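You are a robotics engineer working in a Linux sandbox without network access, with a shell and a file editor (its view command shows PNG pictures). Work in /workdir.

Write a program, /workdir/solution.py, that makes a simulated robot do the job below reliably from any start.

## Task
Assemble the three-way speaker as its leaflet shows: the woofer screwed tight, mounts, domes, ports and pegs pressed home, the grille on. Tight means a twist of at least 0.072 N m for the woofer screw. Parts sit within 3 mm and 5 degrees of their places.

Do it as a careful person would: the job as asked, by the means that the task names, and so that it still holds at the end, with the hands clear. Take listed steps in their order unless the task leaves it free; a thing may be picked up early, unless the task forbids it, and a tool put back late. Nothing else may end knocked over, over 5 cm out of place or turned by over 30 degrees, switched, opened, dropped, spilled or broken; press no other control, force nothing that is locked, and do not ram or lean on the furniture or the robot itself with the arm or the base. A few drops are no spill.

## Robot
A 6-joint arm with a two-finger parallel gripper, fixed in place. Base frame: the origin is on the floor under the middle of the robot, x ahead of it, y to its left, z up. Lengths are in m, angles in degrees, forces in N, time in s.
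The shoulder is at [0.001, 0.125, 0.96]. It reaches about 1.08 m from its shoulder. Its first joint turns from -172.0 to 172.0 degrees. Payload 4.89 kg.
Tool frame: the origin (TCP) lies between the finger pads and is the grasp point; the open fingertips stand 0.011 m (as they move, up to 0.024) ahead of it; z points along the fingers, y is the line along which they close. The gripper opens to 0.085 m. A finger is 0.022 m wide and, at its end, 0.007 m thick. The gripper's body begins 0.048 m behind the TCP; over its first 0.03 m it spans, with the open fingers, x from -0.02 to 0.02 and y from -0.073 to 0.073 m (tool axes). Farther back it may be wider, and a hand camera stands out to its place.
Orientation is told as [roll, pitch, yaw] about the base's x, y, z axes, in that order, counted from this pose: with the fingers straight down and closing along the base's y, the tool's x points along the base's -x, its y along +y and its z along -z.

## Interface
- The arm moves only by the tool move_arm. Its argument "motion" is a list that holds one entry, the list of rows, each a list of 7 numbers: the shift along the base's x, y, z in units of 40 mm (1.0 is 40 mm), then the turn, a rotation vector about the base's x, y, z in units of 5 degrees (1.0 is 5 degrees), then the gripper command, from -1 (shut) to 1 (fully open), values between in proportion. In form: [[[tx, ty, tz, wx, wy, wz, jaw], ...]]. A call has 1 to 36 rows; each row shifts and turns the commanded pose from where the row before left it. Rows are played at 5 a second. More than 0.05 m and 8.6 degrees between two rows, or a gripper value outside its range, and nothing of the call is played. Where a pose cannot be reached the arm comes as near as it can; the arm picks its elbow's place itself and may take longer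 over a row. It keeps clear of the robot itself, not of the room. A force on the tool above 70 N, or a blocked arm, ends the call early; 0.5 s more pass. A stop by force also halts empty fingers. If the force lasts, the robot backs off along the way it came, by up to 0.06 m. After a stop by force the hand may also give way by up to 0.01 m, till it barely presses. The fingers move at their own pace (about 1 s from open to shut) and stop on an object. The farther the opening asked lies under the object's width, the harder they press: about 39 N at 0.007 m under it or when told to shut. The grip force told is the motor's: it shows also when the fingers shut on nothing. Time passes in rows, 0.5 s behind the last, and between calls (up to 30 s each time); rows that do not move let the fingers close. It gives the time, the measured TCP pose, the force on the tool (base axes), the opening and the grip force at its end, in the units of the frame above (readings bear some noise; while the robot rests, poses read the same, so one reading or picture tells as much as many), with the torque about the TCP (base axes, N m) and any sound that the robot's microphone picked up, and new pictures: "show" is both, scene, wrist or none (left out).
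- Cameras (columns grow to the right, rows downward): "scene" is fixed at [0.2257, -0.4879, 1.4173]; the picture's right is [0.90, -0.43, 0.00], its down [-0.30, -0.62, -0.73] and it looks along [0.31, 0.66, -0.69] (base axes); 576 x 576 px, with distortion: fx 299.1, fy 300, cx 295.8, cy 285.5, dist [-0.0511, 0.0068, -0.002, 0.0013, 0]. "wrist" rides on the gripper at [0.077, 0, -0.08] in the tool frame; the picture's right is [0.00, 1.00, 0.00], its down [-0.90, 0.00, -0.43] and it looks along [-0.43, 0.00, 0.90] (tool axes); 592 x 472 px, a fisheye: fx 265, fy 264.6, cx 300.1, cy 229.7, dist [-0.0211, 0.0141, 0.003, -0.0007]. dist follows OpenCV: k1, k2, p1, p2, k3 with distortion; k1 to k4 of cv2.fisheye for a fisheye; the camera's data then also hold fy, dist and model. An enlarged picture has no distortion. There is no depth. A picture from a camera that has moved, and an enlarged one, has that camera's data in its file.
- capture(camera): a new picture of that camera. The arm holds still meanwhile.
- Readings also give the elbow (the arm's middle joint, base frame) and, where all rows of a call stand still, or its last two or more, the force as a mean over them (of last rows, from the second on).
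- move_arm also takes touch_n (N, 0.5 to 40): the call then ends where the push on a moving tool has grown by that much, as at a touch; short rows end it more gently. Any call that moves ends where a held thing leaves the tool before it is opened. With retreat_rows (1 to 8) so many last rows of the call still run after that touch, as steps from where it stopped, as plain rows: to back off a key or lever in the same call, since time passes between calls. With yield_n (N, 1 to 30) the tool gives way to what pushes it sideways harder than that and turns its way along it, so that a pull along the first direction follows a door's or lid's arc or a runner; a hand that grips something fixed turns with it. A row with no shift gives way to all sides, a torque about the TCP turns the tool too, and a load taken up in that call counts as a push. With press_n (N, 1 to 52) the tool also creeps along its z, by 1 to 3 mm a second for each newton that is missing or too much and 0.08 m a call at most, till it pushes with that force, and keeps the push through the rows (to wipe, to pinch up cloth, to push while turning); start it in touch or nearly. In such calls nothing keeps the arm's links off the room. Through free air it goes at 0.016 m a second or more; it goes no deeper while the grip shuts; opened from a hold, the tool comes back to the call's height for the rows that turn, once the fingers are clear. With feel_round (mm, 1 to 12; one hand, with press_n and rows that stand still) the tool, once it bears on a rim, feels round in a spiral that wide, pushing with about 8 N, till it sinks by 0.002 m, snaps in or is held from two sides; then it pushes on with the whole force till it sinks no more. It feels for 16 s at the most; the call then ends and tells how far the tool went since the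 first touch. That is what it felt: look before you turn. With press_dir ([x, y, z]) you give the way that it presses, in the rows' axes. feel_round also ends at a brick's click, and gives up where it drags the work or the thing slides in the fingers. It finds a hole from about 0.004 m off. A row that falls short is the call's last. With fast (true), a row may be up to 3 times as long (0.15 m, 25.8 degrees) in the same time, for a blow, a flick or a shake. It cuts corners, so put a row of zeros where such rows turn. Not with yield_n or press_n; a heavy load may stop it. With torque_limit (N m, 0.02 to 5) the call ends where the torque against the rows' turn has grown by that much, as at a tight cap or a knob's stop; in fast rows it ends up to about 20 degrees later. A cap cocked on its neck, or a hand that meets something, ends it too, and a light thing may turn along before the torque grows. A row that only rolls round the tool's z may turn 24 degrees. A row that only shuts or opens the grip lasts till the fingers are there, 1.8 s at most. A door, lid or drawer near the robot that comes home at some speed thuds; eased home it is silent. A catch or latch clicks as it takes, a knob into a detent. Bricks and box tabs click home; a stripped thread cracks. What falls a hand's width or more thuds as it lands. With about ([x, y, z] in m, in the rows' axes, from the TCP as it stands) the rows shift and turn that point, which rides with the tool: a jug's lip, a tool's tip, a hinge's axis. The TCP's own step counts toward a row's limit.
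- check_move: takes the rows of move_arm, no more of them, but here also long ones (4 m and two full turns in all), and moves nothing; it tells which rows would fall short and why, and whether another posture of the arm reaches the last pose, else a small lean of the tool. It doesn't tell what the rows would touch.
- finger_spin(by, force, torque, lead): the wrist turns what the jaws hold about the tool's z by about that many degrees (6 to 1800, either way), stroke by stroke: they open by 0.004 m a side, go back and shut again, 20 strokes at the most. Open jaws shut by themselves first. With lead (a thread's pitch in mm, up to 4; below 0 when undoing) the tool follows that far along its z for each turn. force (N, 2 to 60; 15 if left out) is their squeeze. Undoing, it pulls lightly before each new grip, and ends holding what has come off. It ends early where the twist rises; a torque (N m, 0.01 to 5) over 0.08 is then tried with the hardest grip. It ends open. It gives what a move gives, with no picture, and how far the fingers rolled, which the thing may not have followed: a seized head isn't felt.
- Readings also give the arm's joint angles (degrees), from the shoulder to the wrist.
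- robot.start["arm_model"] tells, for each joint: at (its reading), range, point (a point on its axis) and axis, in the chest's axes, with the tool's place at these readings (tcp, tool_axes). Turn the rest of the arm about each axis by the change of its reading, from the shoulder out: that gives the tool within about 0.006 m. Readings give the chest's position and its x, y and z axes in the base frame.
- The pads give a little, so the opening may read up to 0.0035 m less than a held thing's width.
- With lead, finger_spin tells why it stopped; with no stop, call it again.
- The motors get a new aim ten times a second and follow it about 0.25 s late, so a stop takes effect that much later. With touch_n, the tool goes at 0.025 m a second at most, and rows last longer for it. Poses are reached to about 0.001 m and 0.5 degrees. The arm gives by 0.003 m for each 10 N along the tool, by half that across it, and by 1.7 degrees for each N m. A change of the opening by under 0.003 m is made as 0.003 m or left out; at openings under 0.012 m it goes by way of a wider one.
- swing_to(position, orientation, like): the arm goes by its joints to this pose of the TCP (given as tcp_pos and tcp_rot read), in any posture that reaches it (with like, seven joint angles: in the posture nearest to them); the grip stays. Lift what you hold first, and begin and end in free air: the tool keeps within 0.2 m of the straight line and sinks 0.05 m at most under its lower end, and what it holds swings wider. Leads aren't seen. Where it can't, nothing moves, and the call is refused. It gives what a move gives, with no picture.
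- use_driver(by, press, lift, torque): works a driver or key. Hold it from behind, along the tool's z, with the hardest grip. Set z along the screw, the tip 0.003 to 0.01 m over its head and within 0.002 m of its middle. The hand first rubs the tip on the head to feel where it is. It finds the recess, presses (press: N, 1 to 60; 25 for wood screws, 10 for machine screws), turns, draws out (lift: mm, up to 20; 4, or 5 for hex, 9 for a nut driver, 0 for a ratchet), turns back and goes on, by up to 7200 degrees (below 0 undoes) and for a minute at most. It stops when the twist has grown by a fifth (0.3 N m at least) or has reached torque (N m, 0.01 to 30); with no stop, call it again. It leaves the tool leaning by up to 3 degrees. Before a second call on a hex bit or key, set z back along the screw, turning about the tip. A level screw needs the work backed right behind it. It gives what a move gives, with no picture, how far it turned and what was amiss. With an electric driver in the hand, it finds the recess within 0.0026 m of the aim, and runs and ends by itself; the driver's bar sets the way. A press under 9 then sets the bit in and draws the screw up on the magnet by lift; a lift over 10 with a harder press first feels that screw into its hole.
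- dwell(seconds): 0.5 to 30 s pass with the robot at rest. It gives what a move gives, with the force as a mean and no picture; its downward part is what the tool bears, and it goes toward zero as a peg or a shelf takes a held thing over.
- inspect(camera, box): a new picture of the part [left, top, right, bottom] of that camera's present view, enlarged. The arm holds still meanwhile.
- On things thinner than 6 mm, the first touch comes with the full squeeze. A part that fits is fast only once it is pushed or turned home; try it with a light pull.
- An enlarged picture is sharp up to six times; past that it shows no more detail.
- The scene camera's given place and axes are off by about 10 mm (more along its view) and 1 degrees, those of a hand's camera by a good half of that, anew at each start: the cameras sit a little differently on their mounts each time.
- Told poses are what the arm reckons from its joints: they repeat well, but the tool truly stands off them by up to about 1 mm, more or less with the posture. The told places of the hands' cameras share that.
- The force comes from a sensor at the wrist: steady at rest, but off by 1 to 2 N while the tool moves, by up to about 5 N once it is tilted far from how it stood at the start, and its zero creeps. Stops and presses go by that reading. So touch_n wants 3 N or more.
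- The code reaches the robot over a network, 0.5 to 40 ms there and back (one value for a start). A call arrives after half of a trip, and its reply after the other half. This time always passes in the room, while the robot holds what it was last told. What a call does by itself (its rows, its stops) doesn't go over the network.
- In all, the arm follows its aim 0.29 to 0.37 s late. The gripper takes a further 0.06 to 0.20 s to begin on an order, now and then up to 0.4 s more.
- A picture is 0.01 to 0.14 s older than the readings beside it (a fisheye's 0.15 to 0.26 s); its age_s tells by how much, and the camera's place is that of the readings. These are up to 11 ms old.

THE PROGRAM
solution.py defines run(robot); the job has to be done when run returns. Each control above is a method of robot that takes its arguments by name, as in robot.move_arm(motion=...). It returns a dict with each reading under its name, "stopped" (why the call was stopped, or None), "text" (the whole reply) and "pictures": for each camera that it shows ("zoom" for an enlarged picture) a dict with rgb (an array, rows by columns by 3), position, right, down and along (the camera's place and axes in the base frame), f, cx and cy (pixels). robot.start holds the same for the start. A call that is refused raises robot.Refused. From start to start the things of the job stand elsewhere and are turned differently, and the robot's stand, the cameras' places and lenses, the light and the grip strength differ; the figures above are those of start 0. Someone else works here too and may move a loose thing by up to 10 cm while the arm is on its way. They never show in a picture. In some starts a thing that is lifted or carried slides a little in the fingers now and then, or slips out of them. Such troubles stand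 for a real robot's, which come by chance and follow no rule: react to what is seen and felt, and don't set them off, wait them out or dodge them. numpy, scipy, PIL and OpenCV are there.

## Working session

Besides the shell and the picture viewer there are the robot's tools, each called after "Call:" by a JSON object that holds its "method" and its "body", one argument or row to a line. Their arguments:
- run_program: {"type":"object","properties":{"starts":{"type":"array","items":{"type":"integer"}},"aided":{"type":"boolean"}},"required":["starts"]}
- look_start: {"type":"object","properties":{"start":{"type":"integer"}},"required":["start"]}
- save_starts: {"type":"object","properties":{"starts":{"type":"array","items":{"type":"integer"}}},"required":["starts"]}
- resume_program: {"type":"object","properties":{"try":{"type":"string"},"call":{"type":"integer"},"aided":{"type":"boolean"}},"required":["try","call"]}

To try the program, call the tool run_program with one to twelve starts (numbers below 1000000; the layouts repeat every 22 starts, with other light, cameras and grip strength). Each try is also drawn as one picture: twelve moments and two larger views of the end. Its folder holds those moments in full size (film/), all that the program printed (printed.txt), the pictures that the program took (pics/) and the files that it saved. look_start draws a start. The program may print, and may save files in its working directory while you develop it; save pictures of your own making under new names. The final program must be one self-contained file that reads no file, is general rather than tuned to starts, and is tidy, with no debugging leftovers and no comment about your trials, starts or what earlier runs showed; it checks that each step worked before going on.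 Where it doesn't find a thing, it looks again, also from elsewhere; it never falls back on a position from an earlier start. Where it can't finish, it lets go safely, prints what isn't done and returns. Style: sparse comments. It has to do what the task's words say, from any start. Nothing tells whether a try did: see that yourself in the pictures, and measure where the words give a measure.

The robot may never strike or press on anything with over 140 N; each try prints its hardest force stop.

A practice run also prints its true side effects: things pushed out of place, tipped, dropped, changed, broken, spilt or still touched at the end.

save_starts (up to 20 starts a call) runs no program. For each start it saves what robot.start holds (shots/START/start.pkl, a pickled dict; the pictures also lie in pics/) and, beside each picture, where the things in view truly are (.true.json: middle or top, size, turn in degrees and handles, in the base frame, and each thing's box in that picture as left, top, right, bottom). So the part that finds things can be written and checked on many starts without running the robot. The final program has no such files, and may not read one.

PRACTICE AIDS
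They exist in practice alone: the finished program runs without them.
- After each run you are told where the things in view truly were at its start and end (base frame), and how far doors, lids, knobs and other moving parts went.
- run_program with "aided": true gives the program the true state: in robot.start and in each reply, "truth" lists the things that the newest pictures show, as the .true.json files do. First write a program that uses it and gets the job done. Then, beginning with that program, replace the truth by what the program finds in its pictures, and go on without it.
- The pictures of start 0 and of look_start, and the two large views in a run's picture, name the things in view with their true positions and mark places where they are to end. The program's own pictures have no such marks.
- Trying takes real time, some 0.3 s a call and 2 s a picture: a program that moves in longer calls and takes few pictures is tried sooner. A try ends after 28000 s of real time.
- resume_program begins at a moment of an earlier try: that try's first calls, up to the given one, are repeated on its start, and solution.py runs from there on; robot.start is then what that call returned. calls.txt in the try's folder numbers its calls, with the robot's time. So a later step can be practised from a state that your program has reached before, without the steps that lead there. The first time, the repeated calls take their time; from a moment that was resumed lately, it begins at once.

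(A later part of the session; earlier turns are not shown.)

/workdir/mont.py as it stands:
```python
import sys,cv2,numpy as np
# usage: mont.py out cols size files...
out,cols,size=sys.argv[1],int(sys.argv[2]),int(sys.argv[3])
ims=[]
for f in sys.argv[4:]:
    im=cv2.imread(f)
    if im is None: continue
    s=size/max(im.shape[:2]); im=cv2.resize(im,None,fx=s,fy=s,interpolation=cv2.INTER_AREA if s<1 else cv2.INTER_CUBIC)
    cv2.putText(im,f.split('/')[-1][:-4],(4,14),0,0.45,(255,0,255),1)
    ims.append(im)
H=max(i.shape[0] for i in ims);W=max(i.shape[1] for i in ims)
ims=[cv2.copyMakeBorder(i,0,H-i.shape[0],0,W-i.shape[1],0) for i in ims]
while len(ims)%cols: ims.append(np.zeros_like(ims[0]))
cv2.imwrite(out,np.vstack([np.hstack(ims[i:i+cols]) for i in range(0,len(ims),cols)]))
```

View /workdir/v/last.jpg

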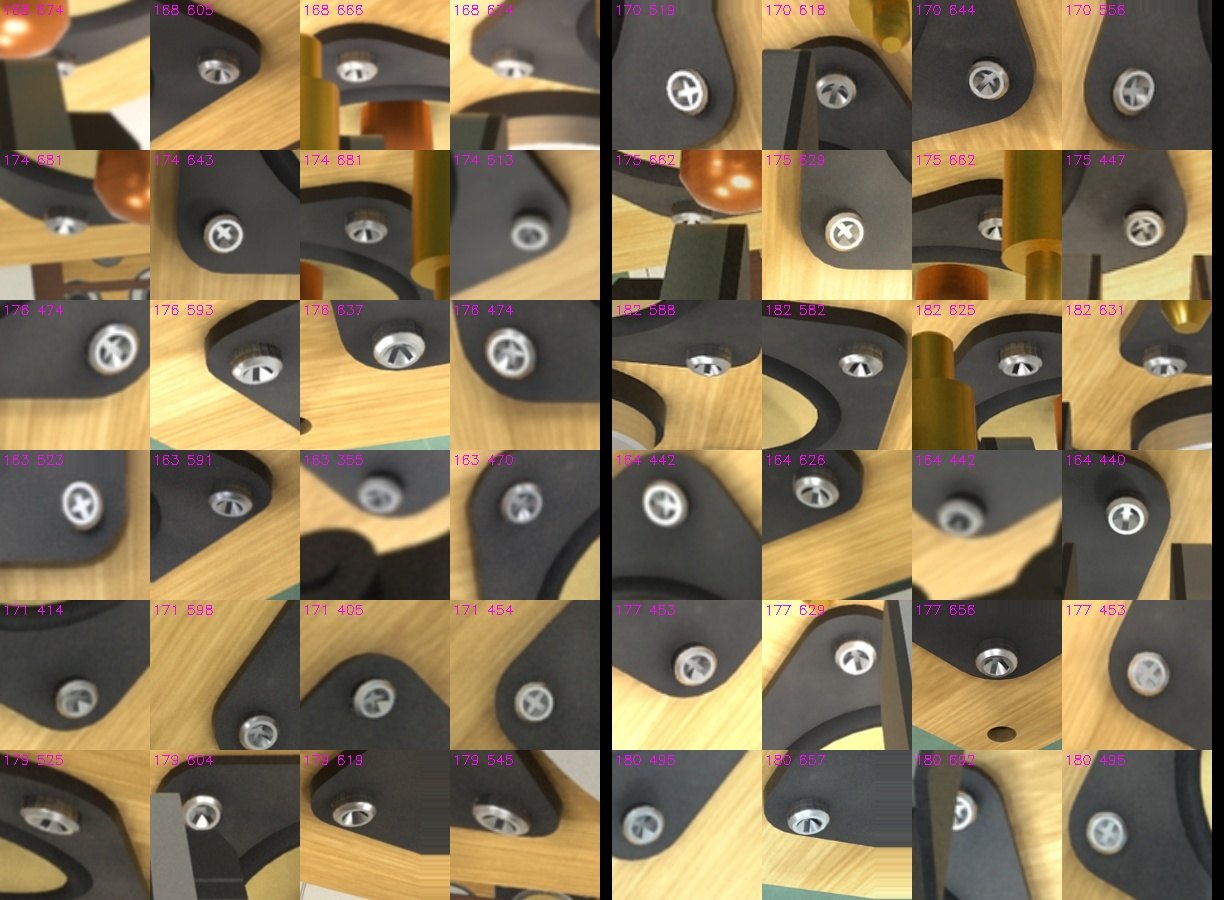

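```bash
cd /workdir && grep -v "move_arm$\|inspect$\|capture$" runs/063_start168/calls.txt | head -20; echo ---; grep -v "move_arm$\|inspect$\|capture$" runs/063_start174/calls.txt | head; ls runs/063_start168/pics/*wrist.png | xargs -n1 basename | tr '\n' ' '; python3 mont.py v/m.jpg 4 420 runs/063_start174/film/*; python3 mont.py v/m2.jpg 14 135 $(ls runs/063_start168/pics/*.png | tail -168)
```

```text
---
000_wrist.png 001_wrist.png 005_wrist.png 010_wrist.png 015_wrist.png 018_wrist.png 022_wrist.png 025_wrist.png 029_wrist.png 032_wrist.png 036_wrist.png 039_wrist.png 042_wrist.png 046_wrist.png 049_wrist.png 053_wrist.png 057_wrist.png 060_wrist.png 064_wrist.png 067_wrist.png 071_wrist.png 074_wrist.png 078_wrist.png 083_wrist.png 640_wrist.png 688_wrist.png 691_wrist.png 694_wrist.png 697_wrist.png 700_wrist.png 703_wrist.png 706_wrist.png 742_wrist.png 747_wrist.png 752_wrist.png 755_wrist.png 760_wrist.png 
```

View /workdir/v/m.jpg

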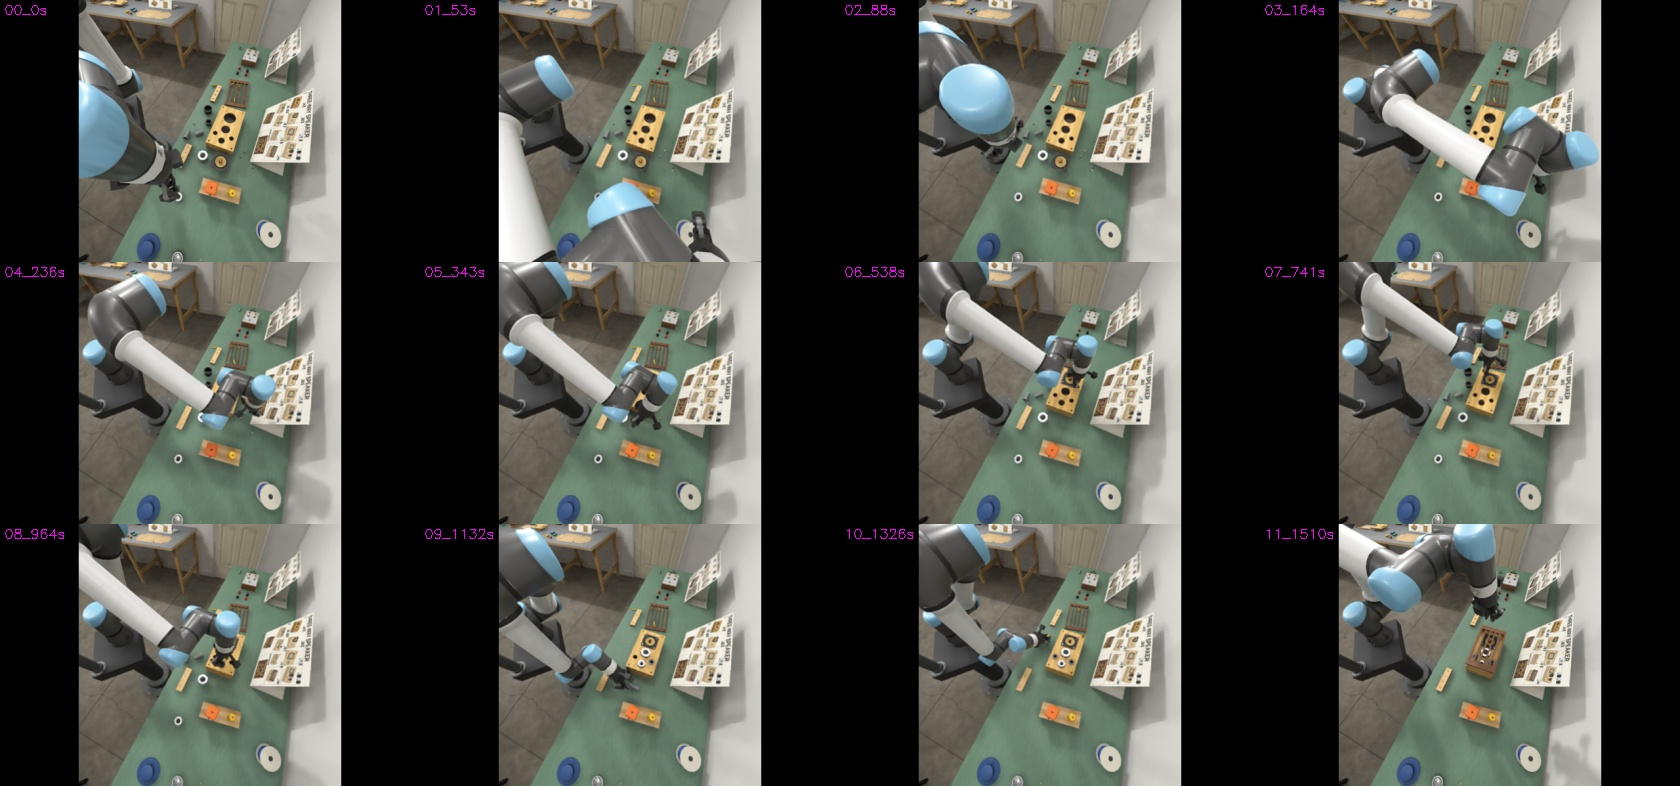

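View /workdir/v/m2.jpg

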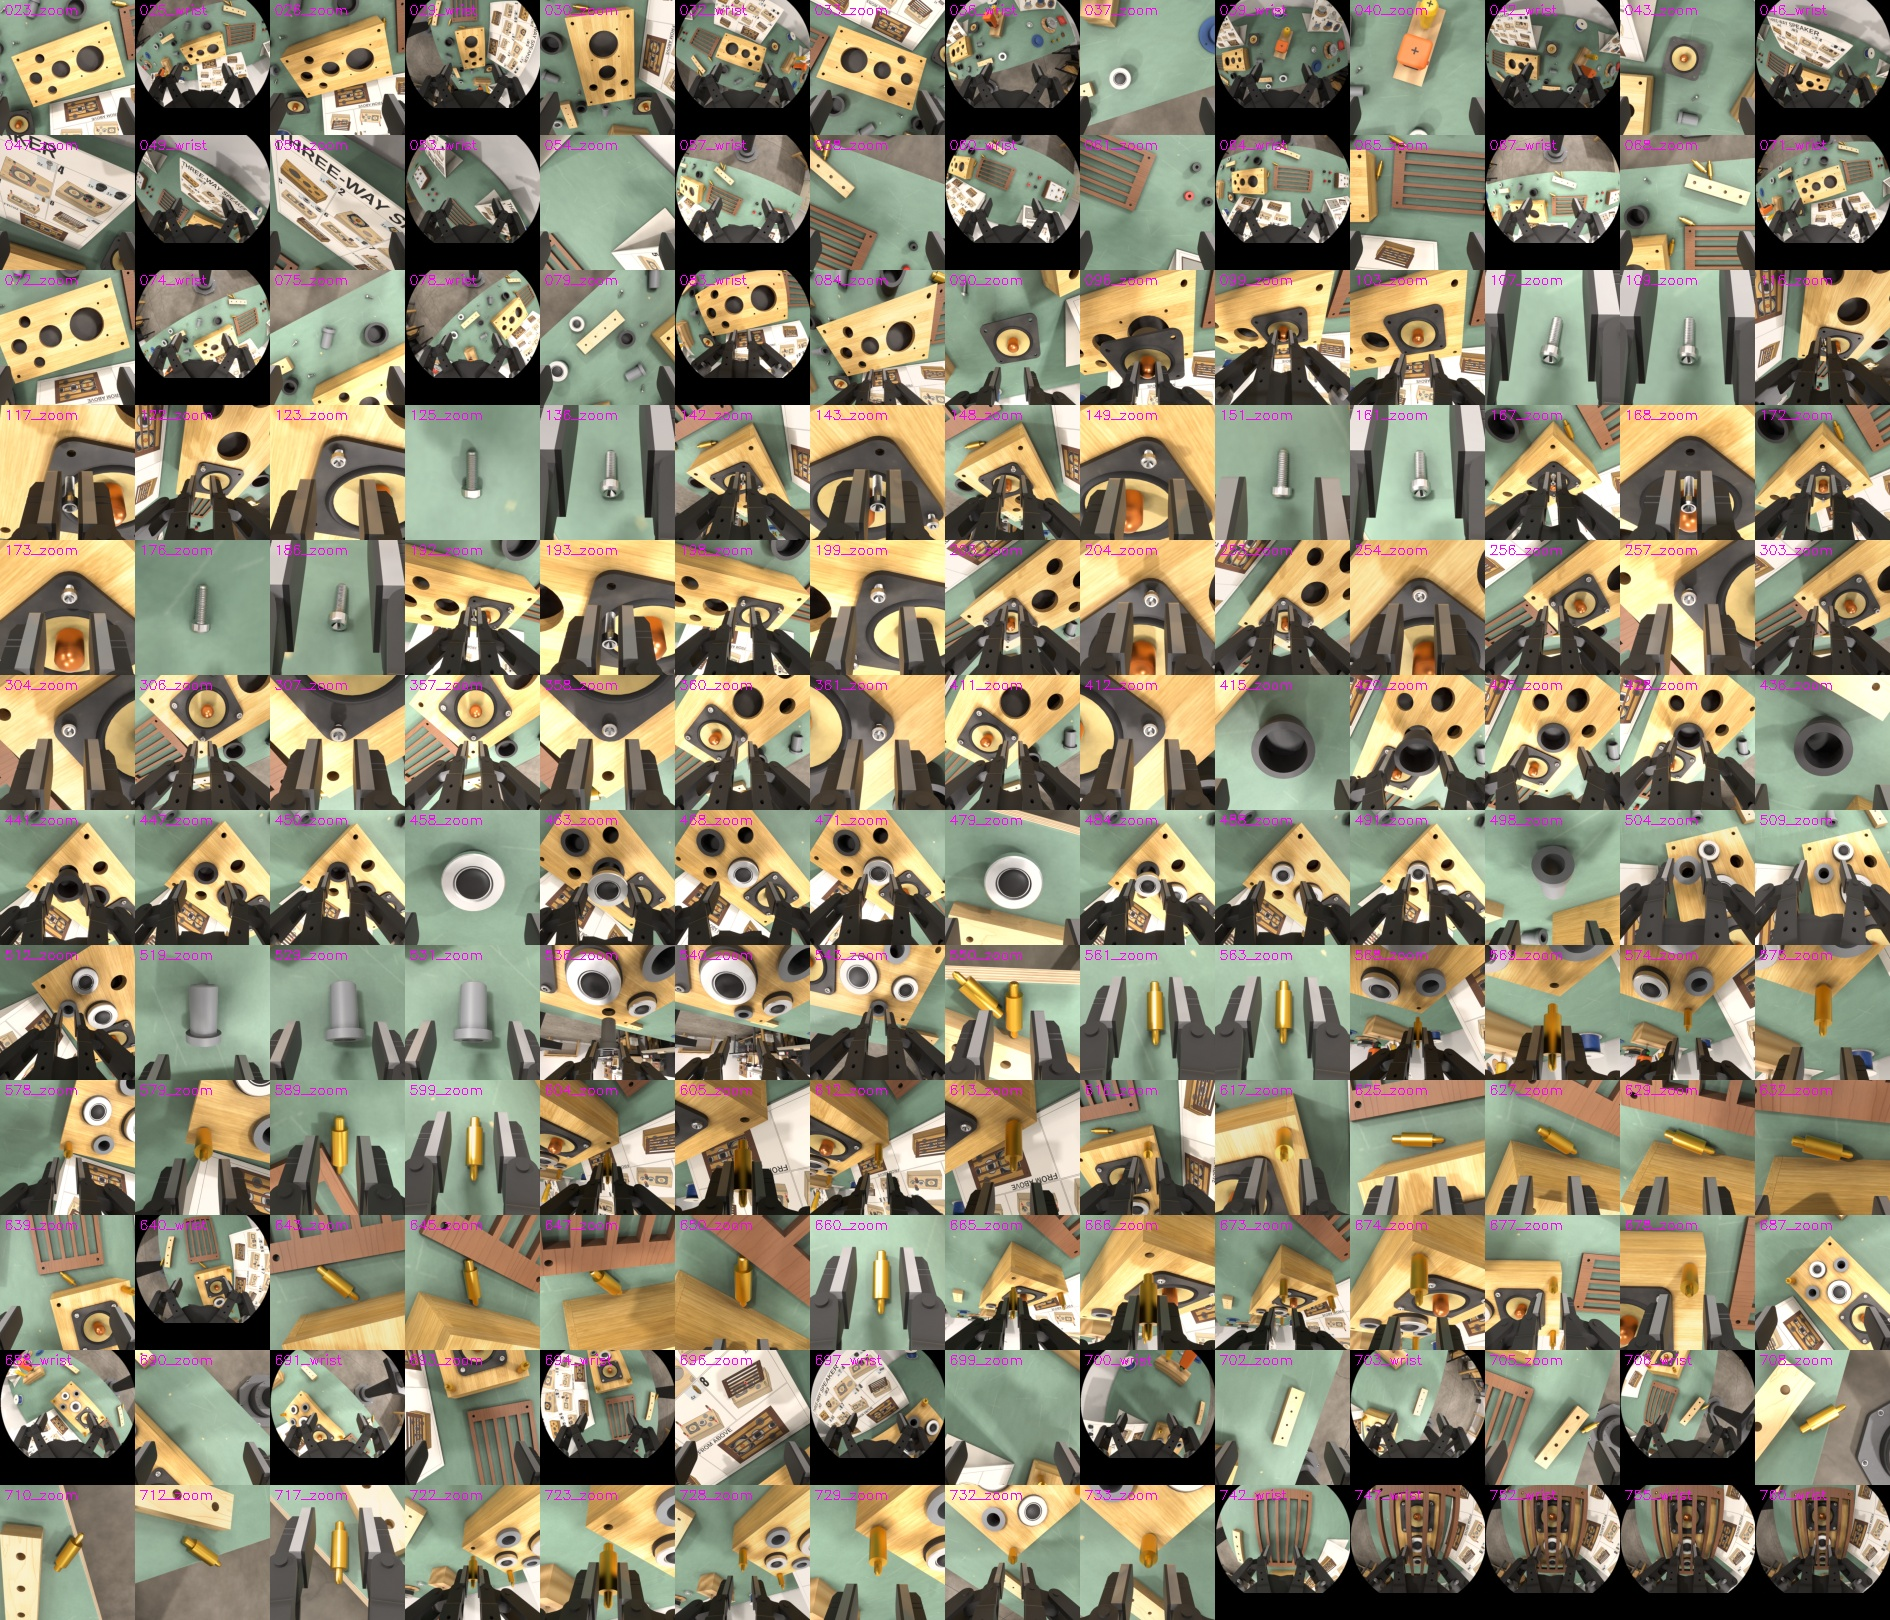

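```bash
cd /workdir && python3 mont.py v/m.jpg 3 620 runs/063_start168/pics/047_zoom.png runs/063_start168/pics/050_zoom.png runs/063_start168/pics/697_wrist.png; cmp solution.py old/final_062.py && echo unchanged
```

```text
unchanged
```

View /workdir/v/m.jpg

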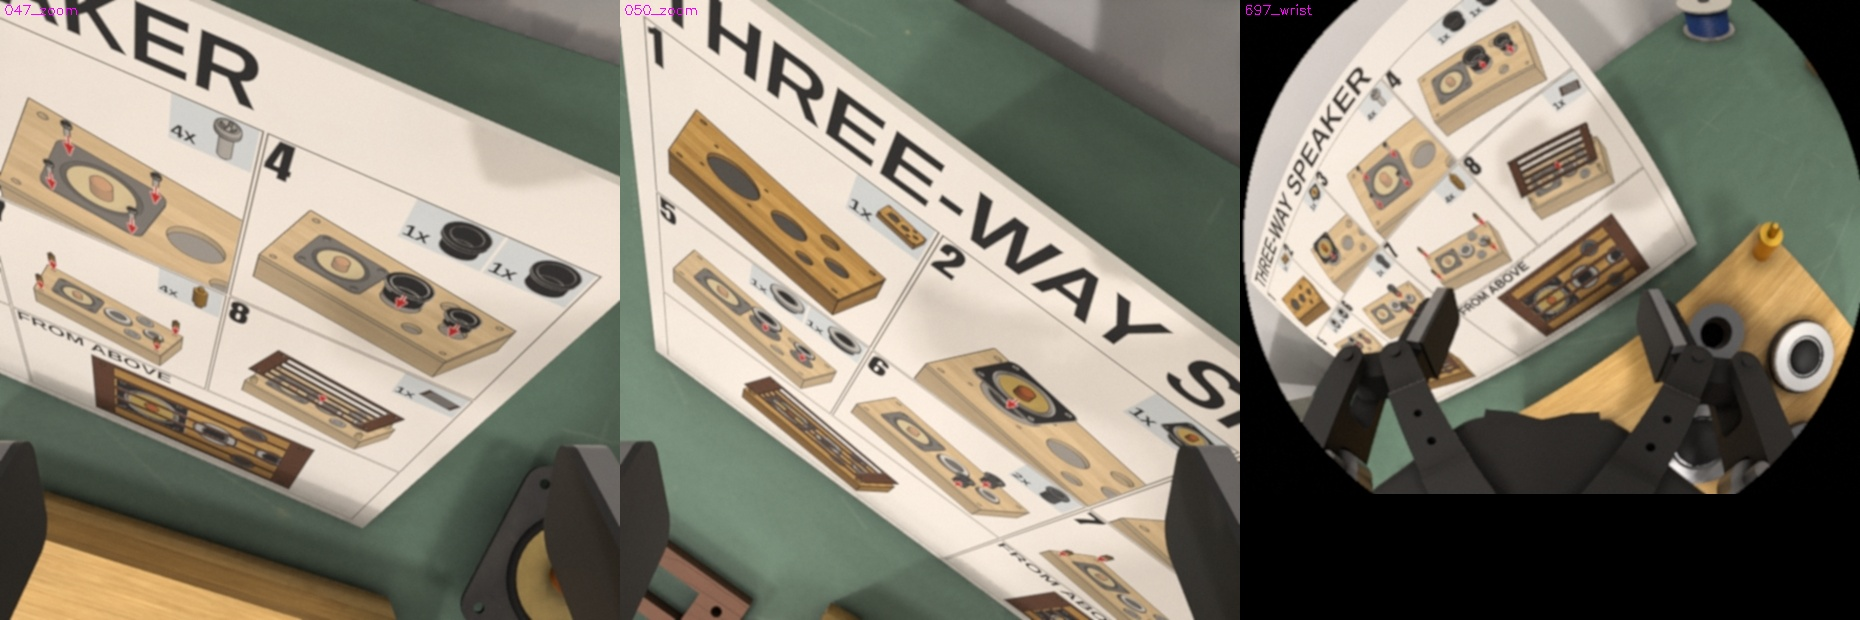

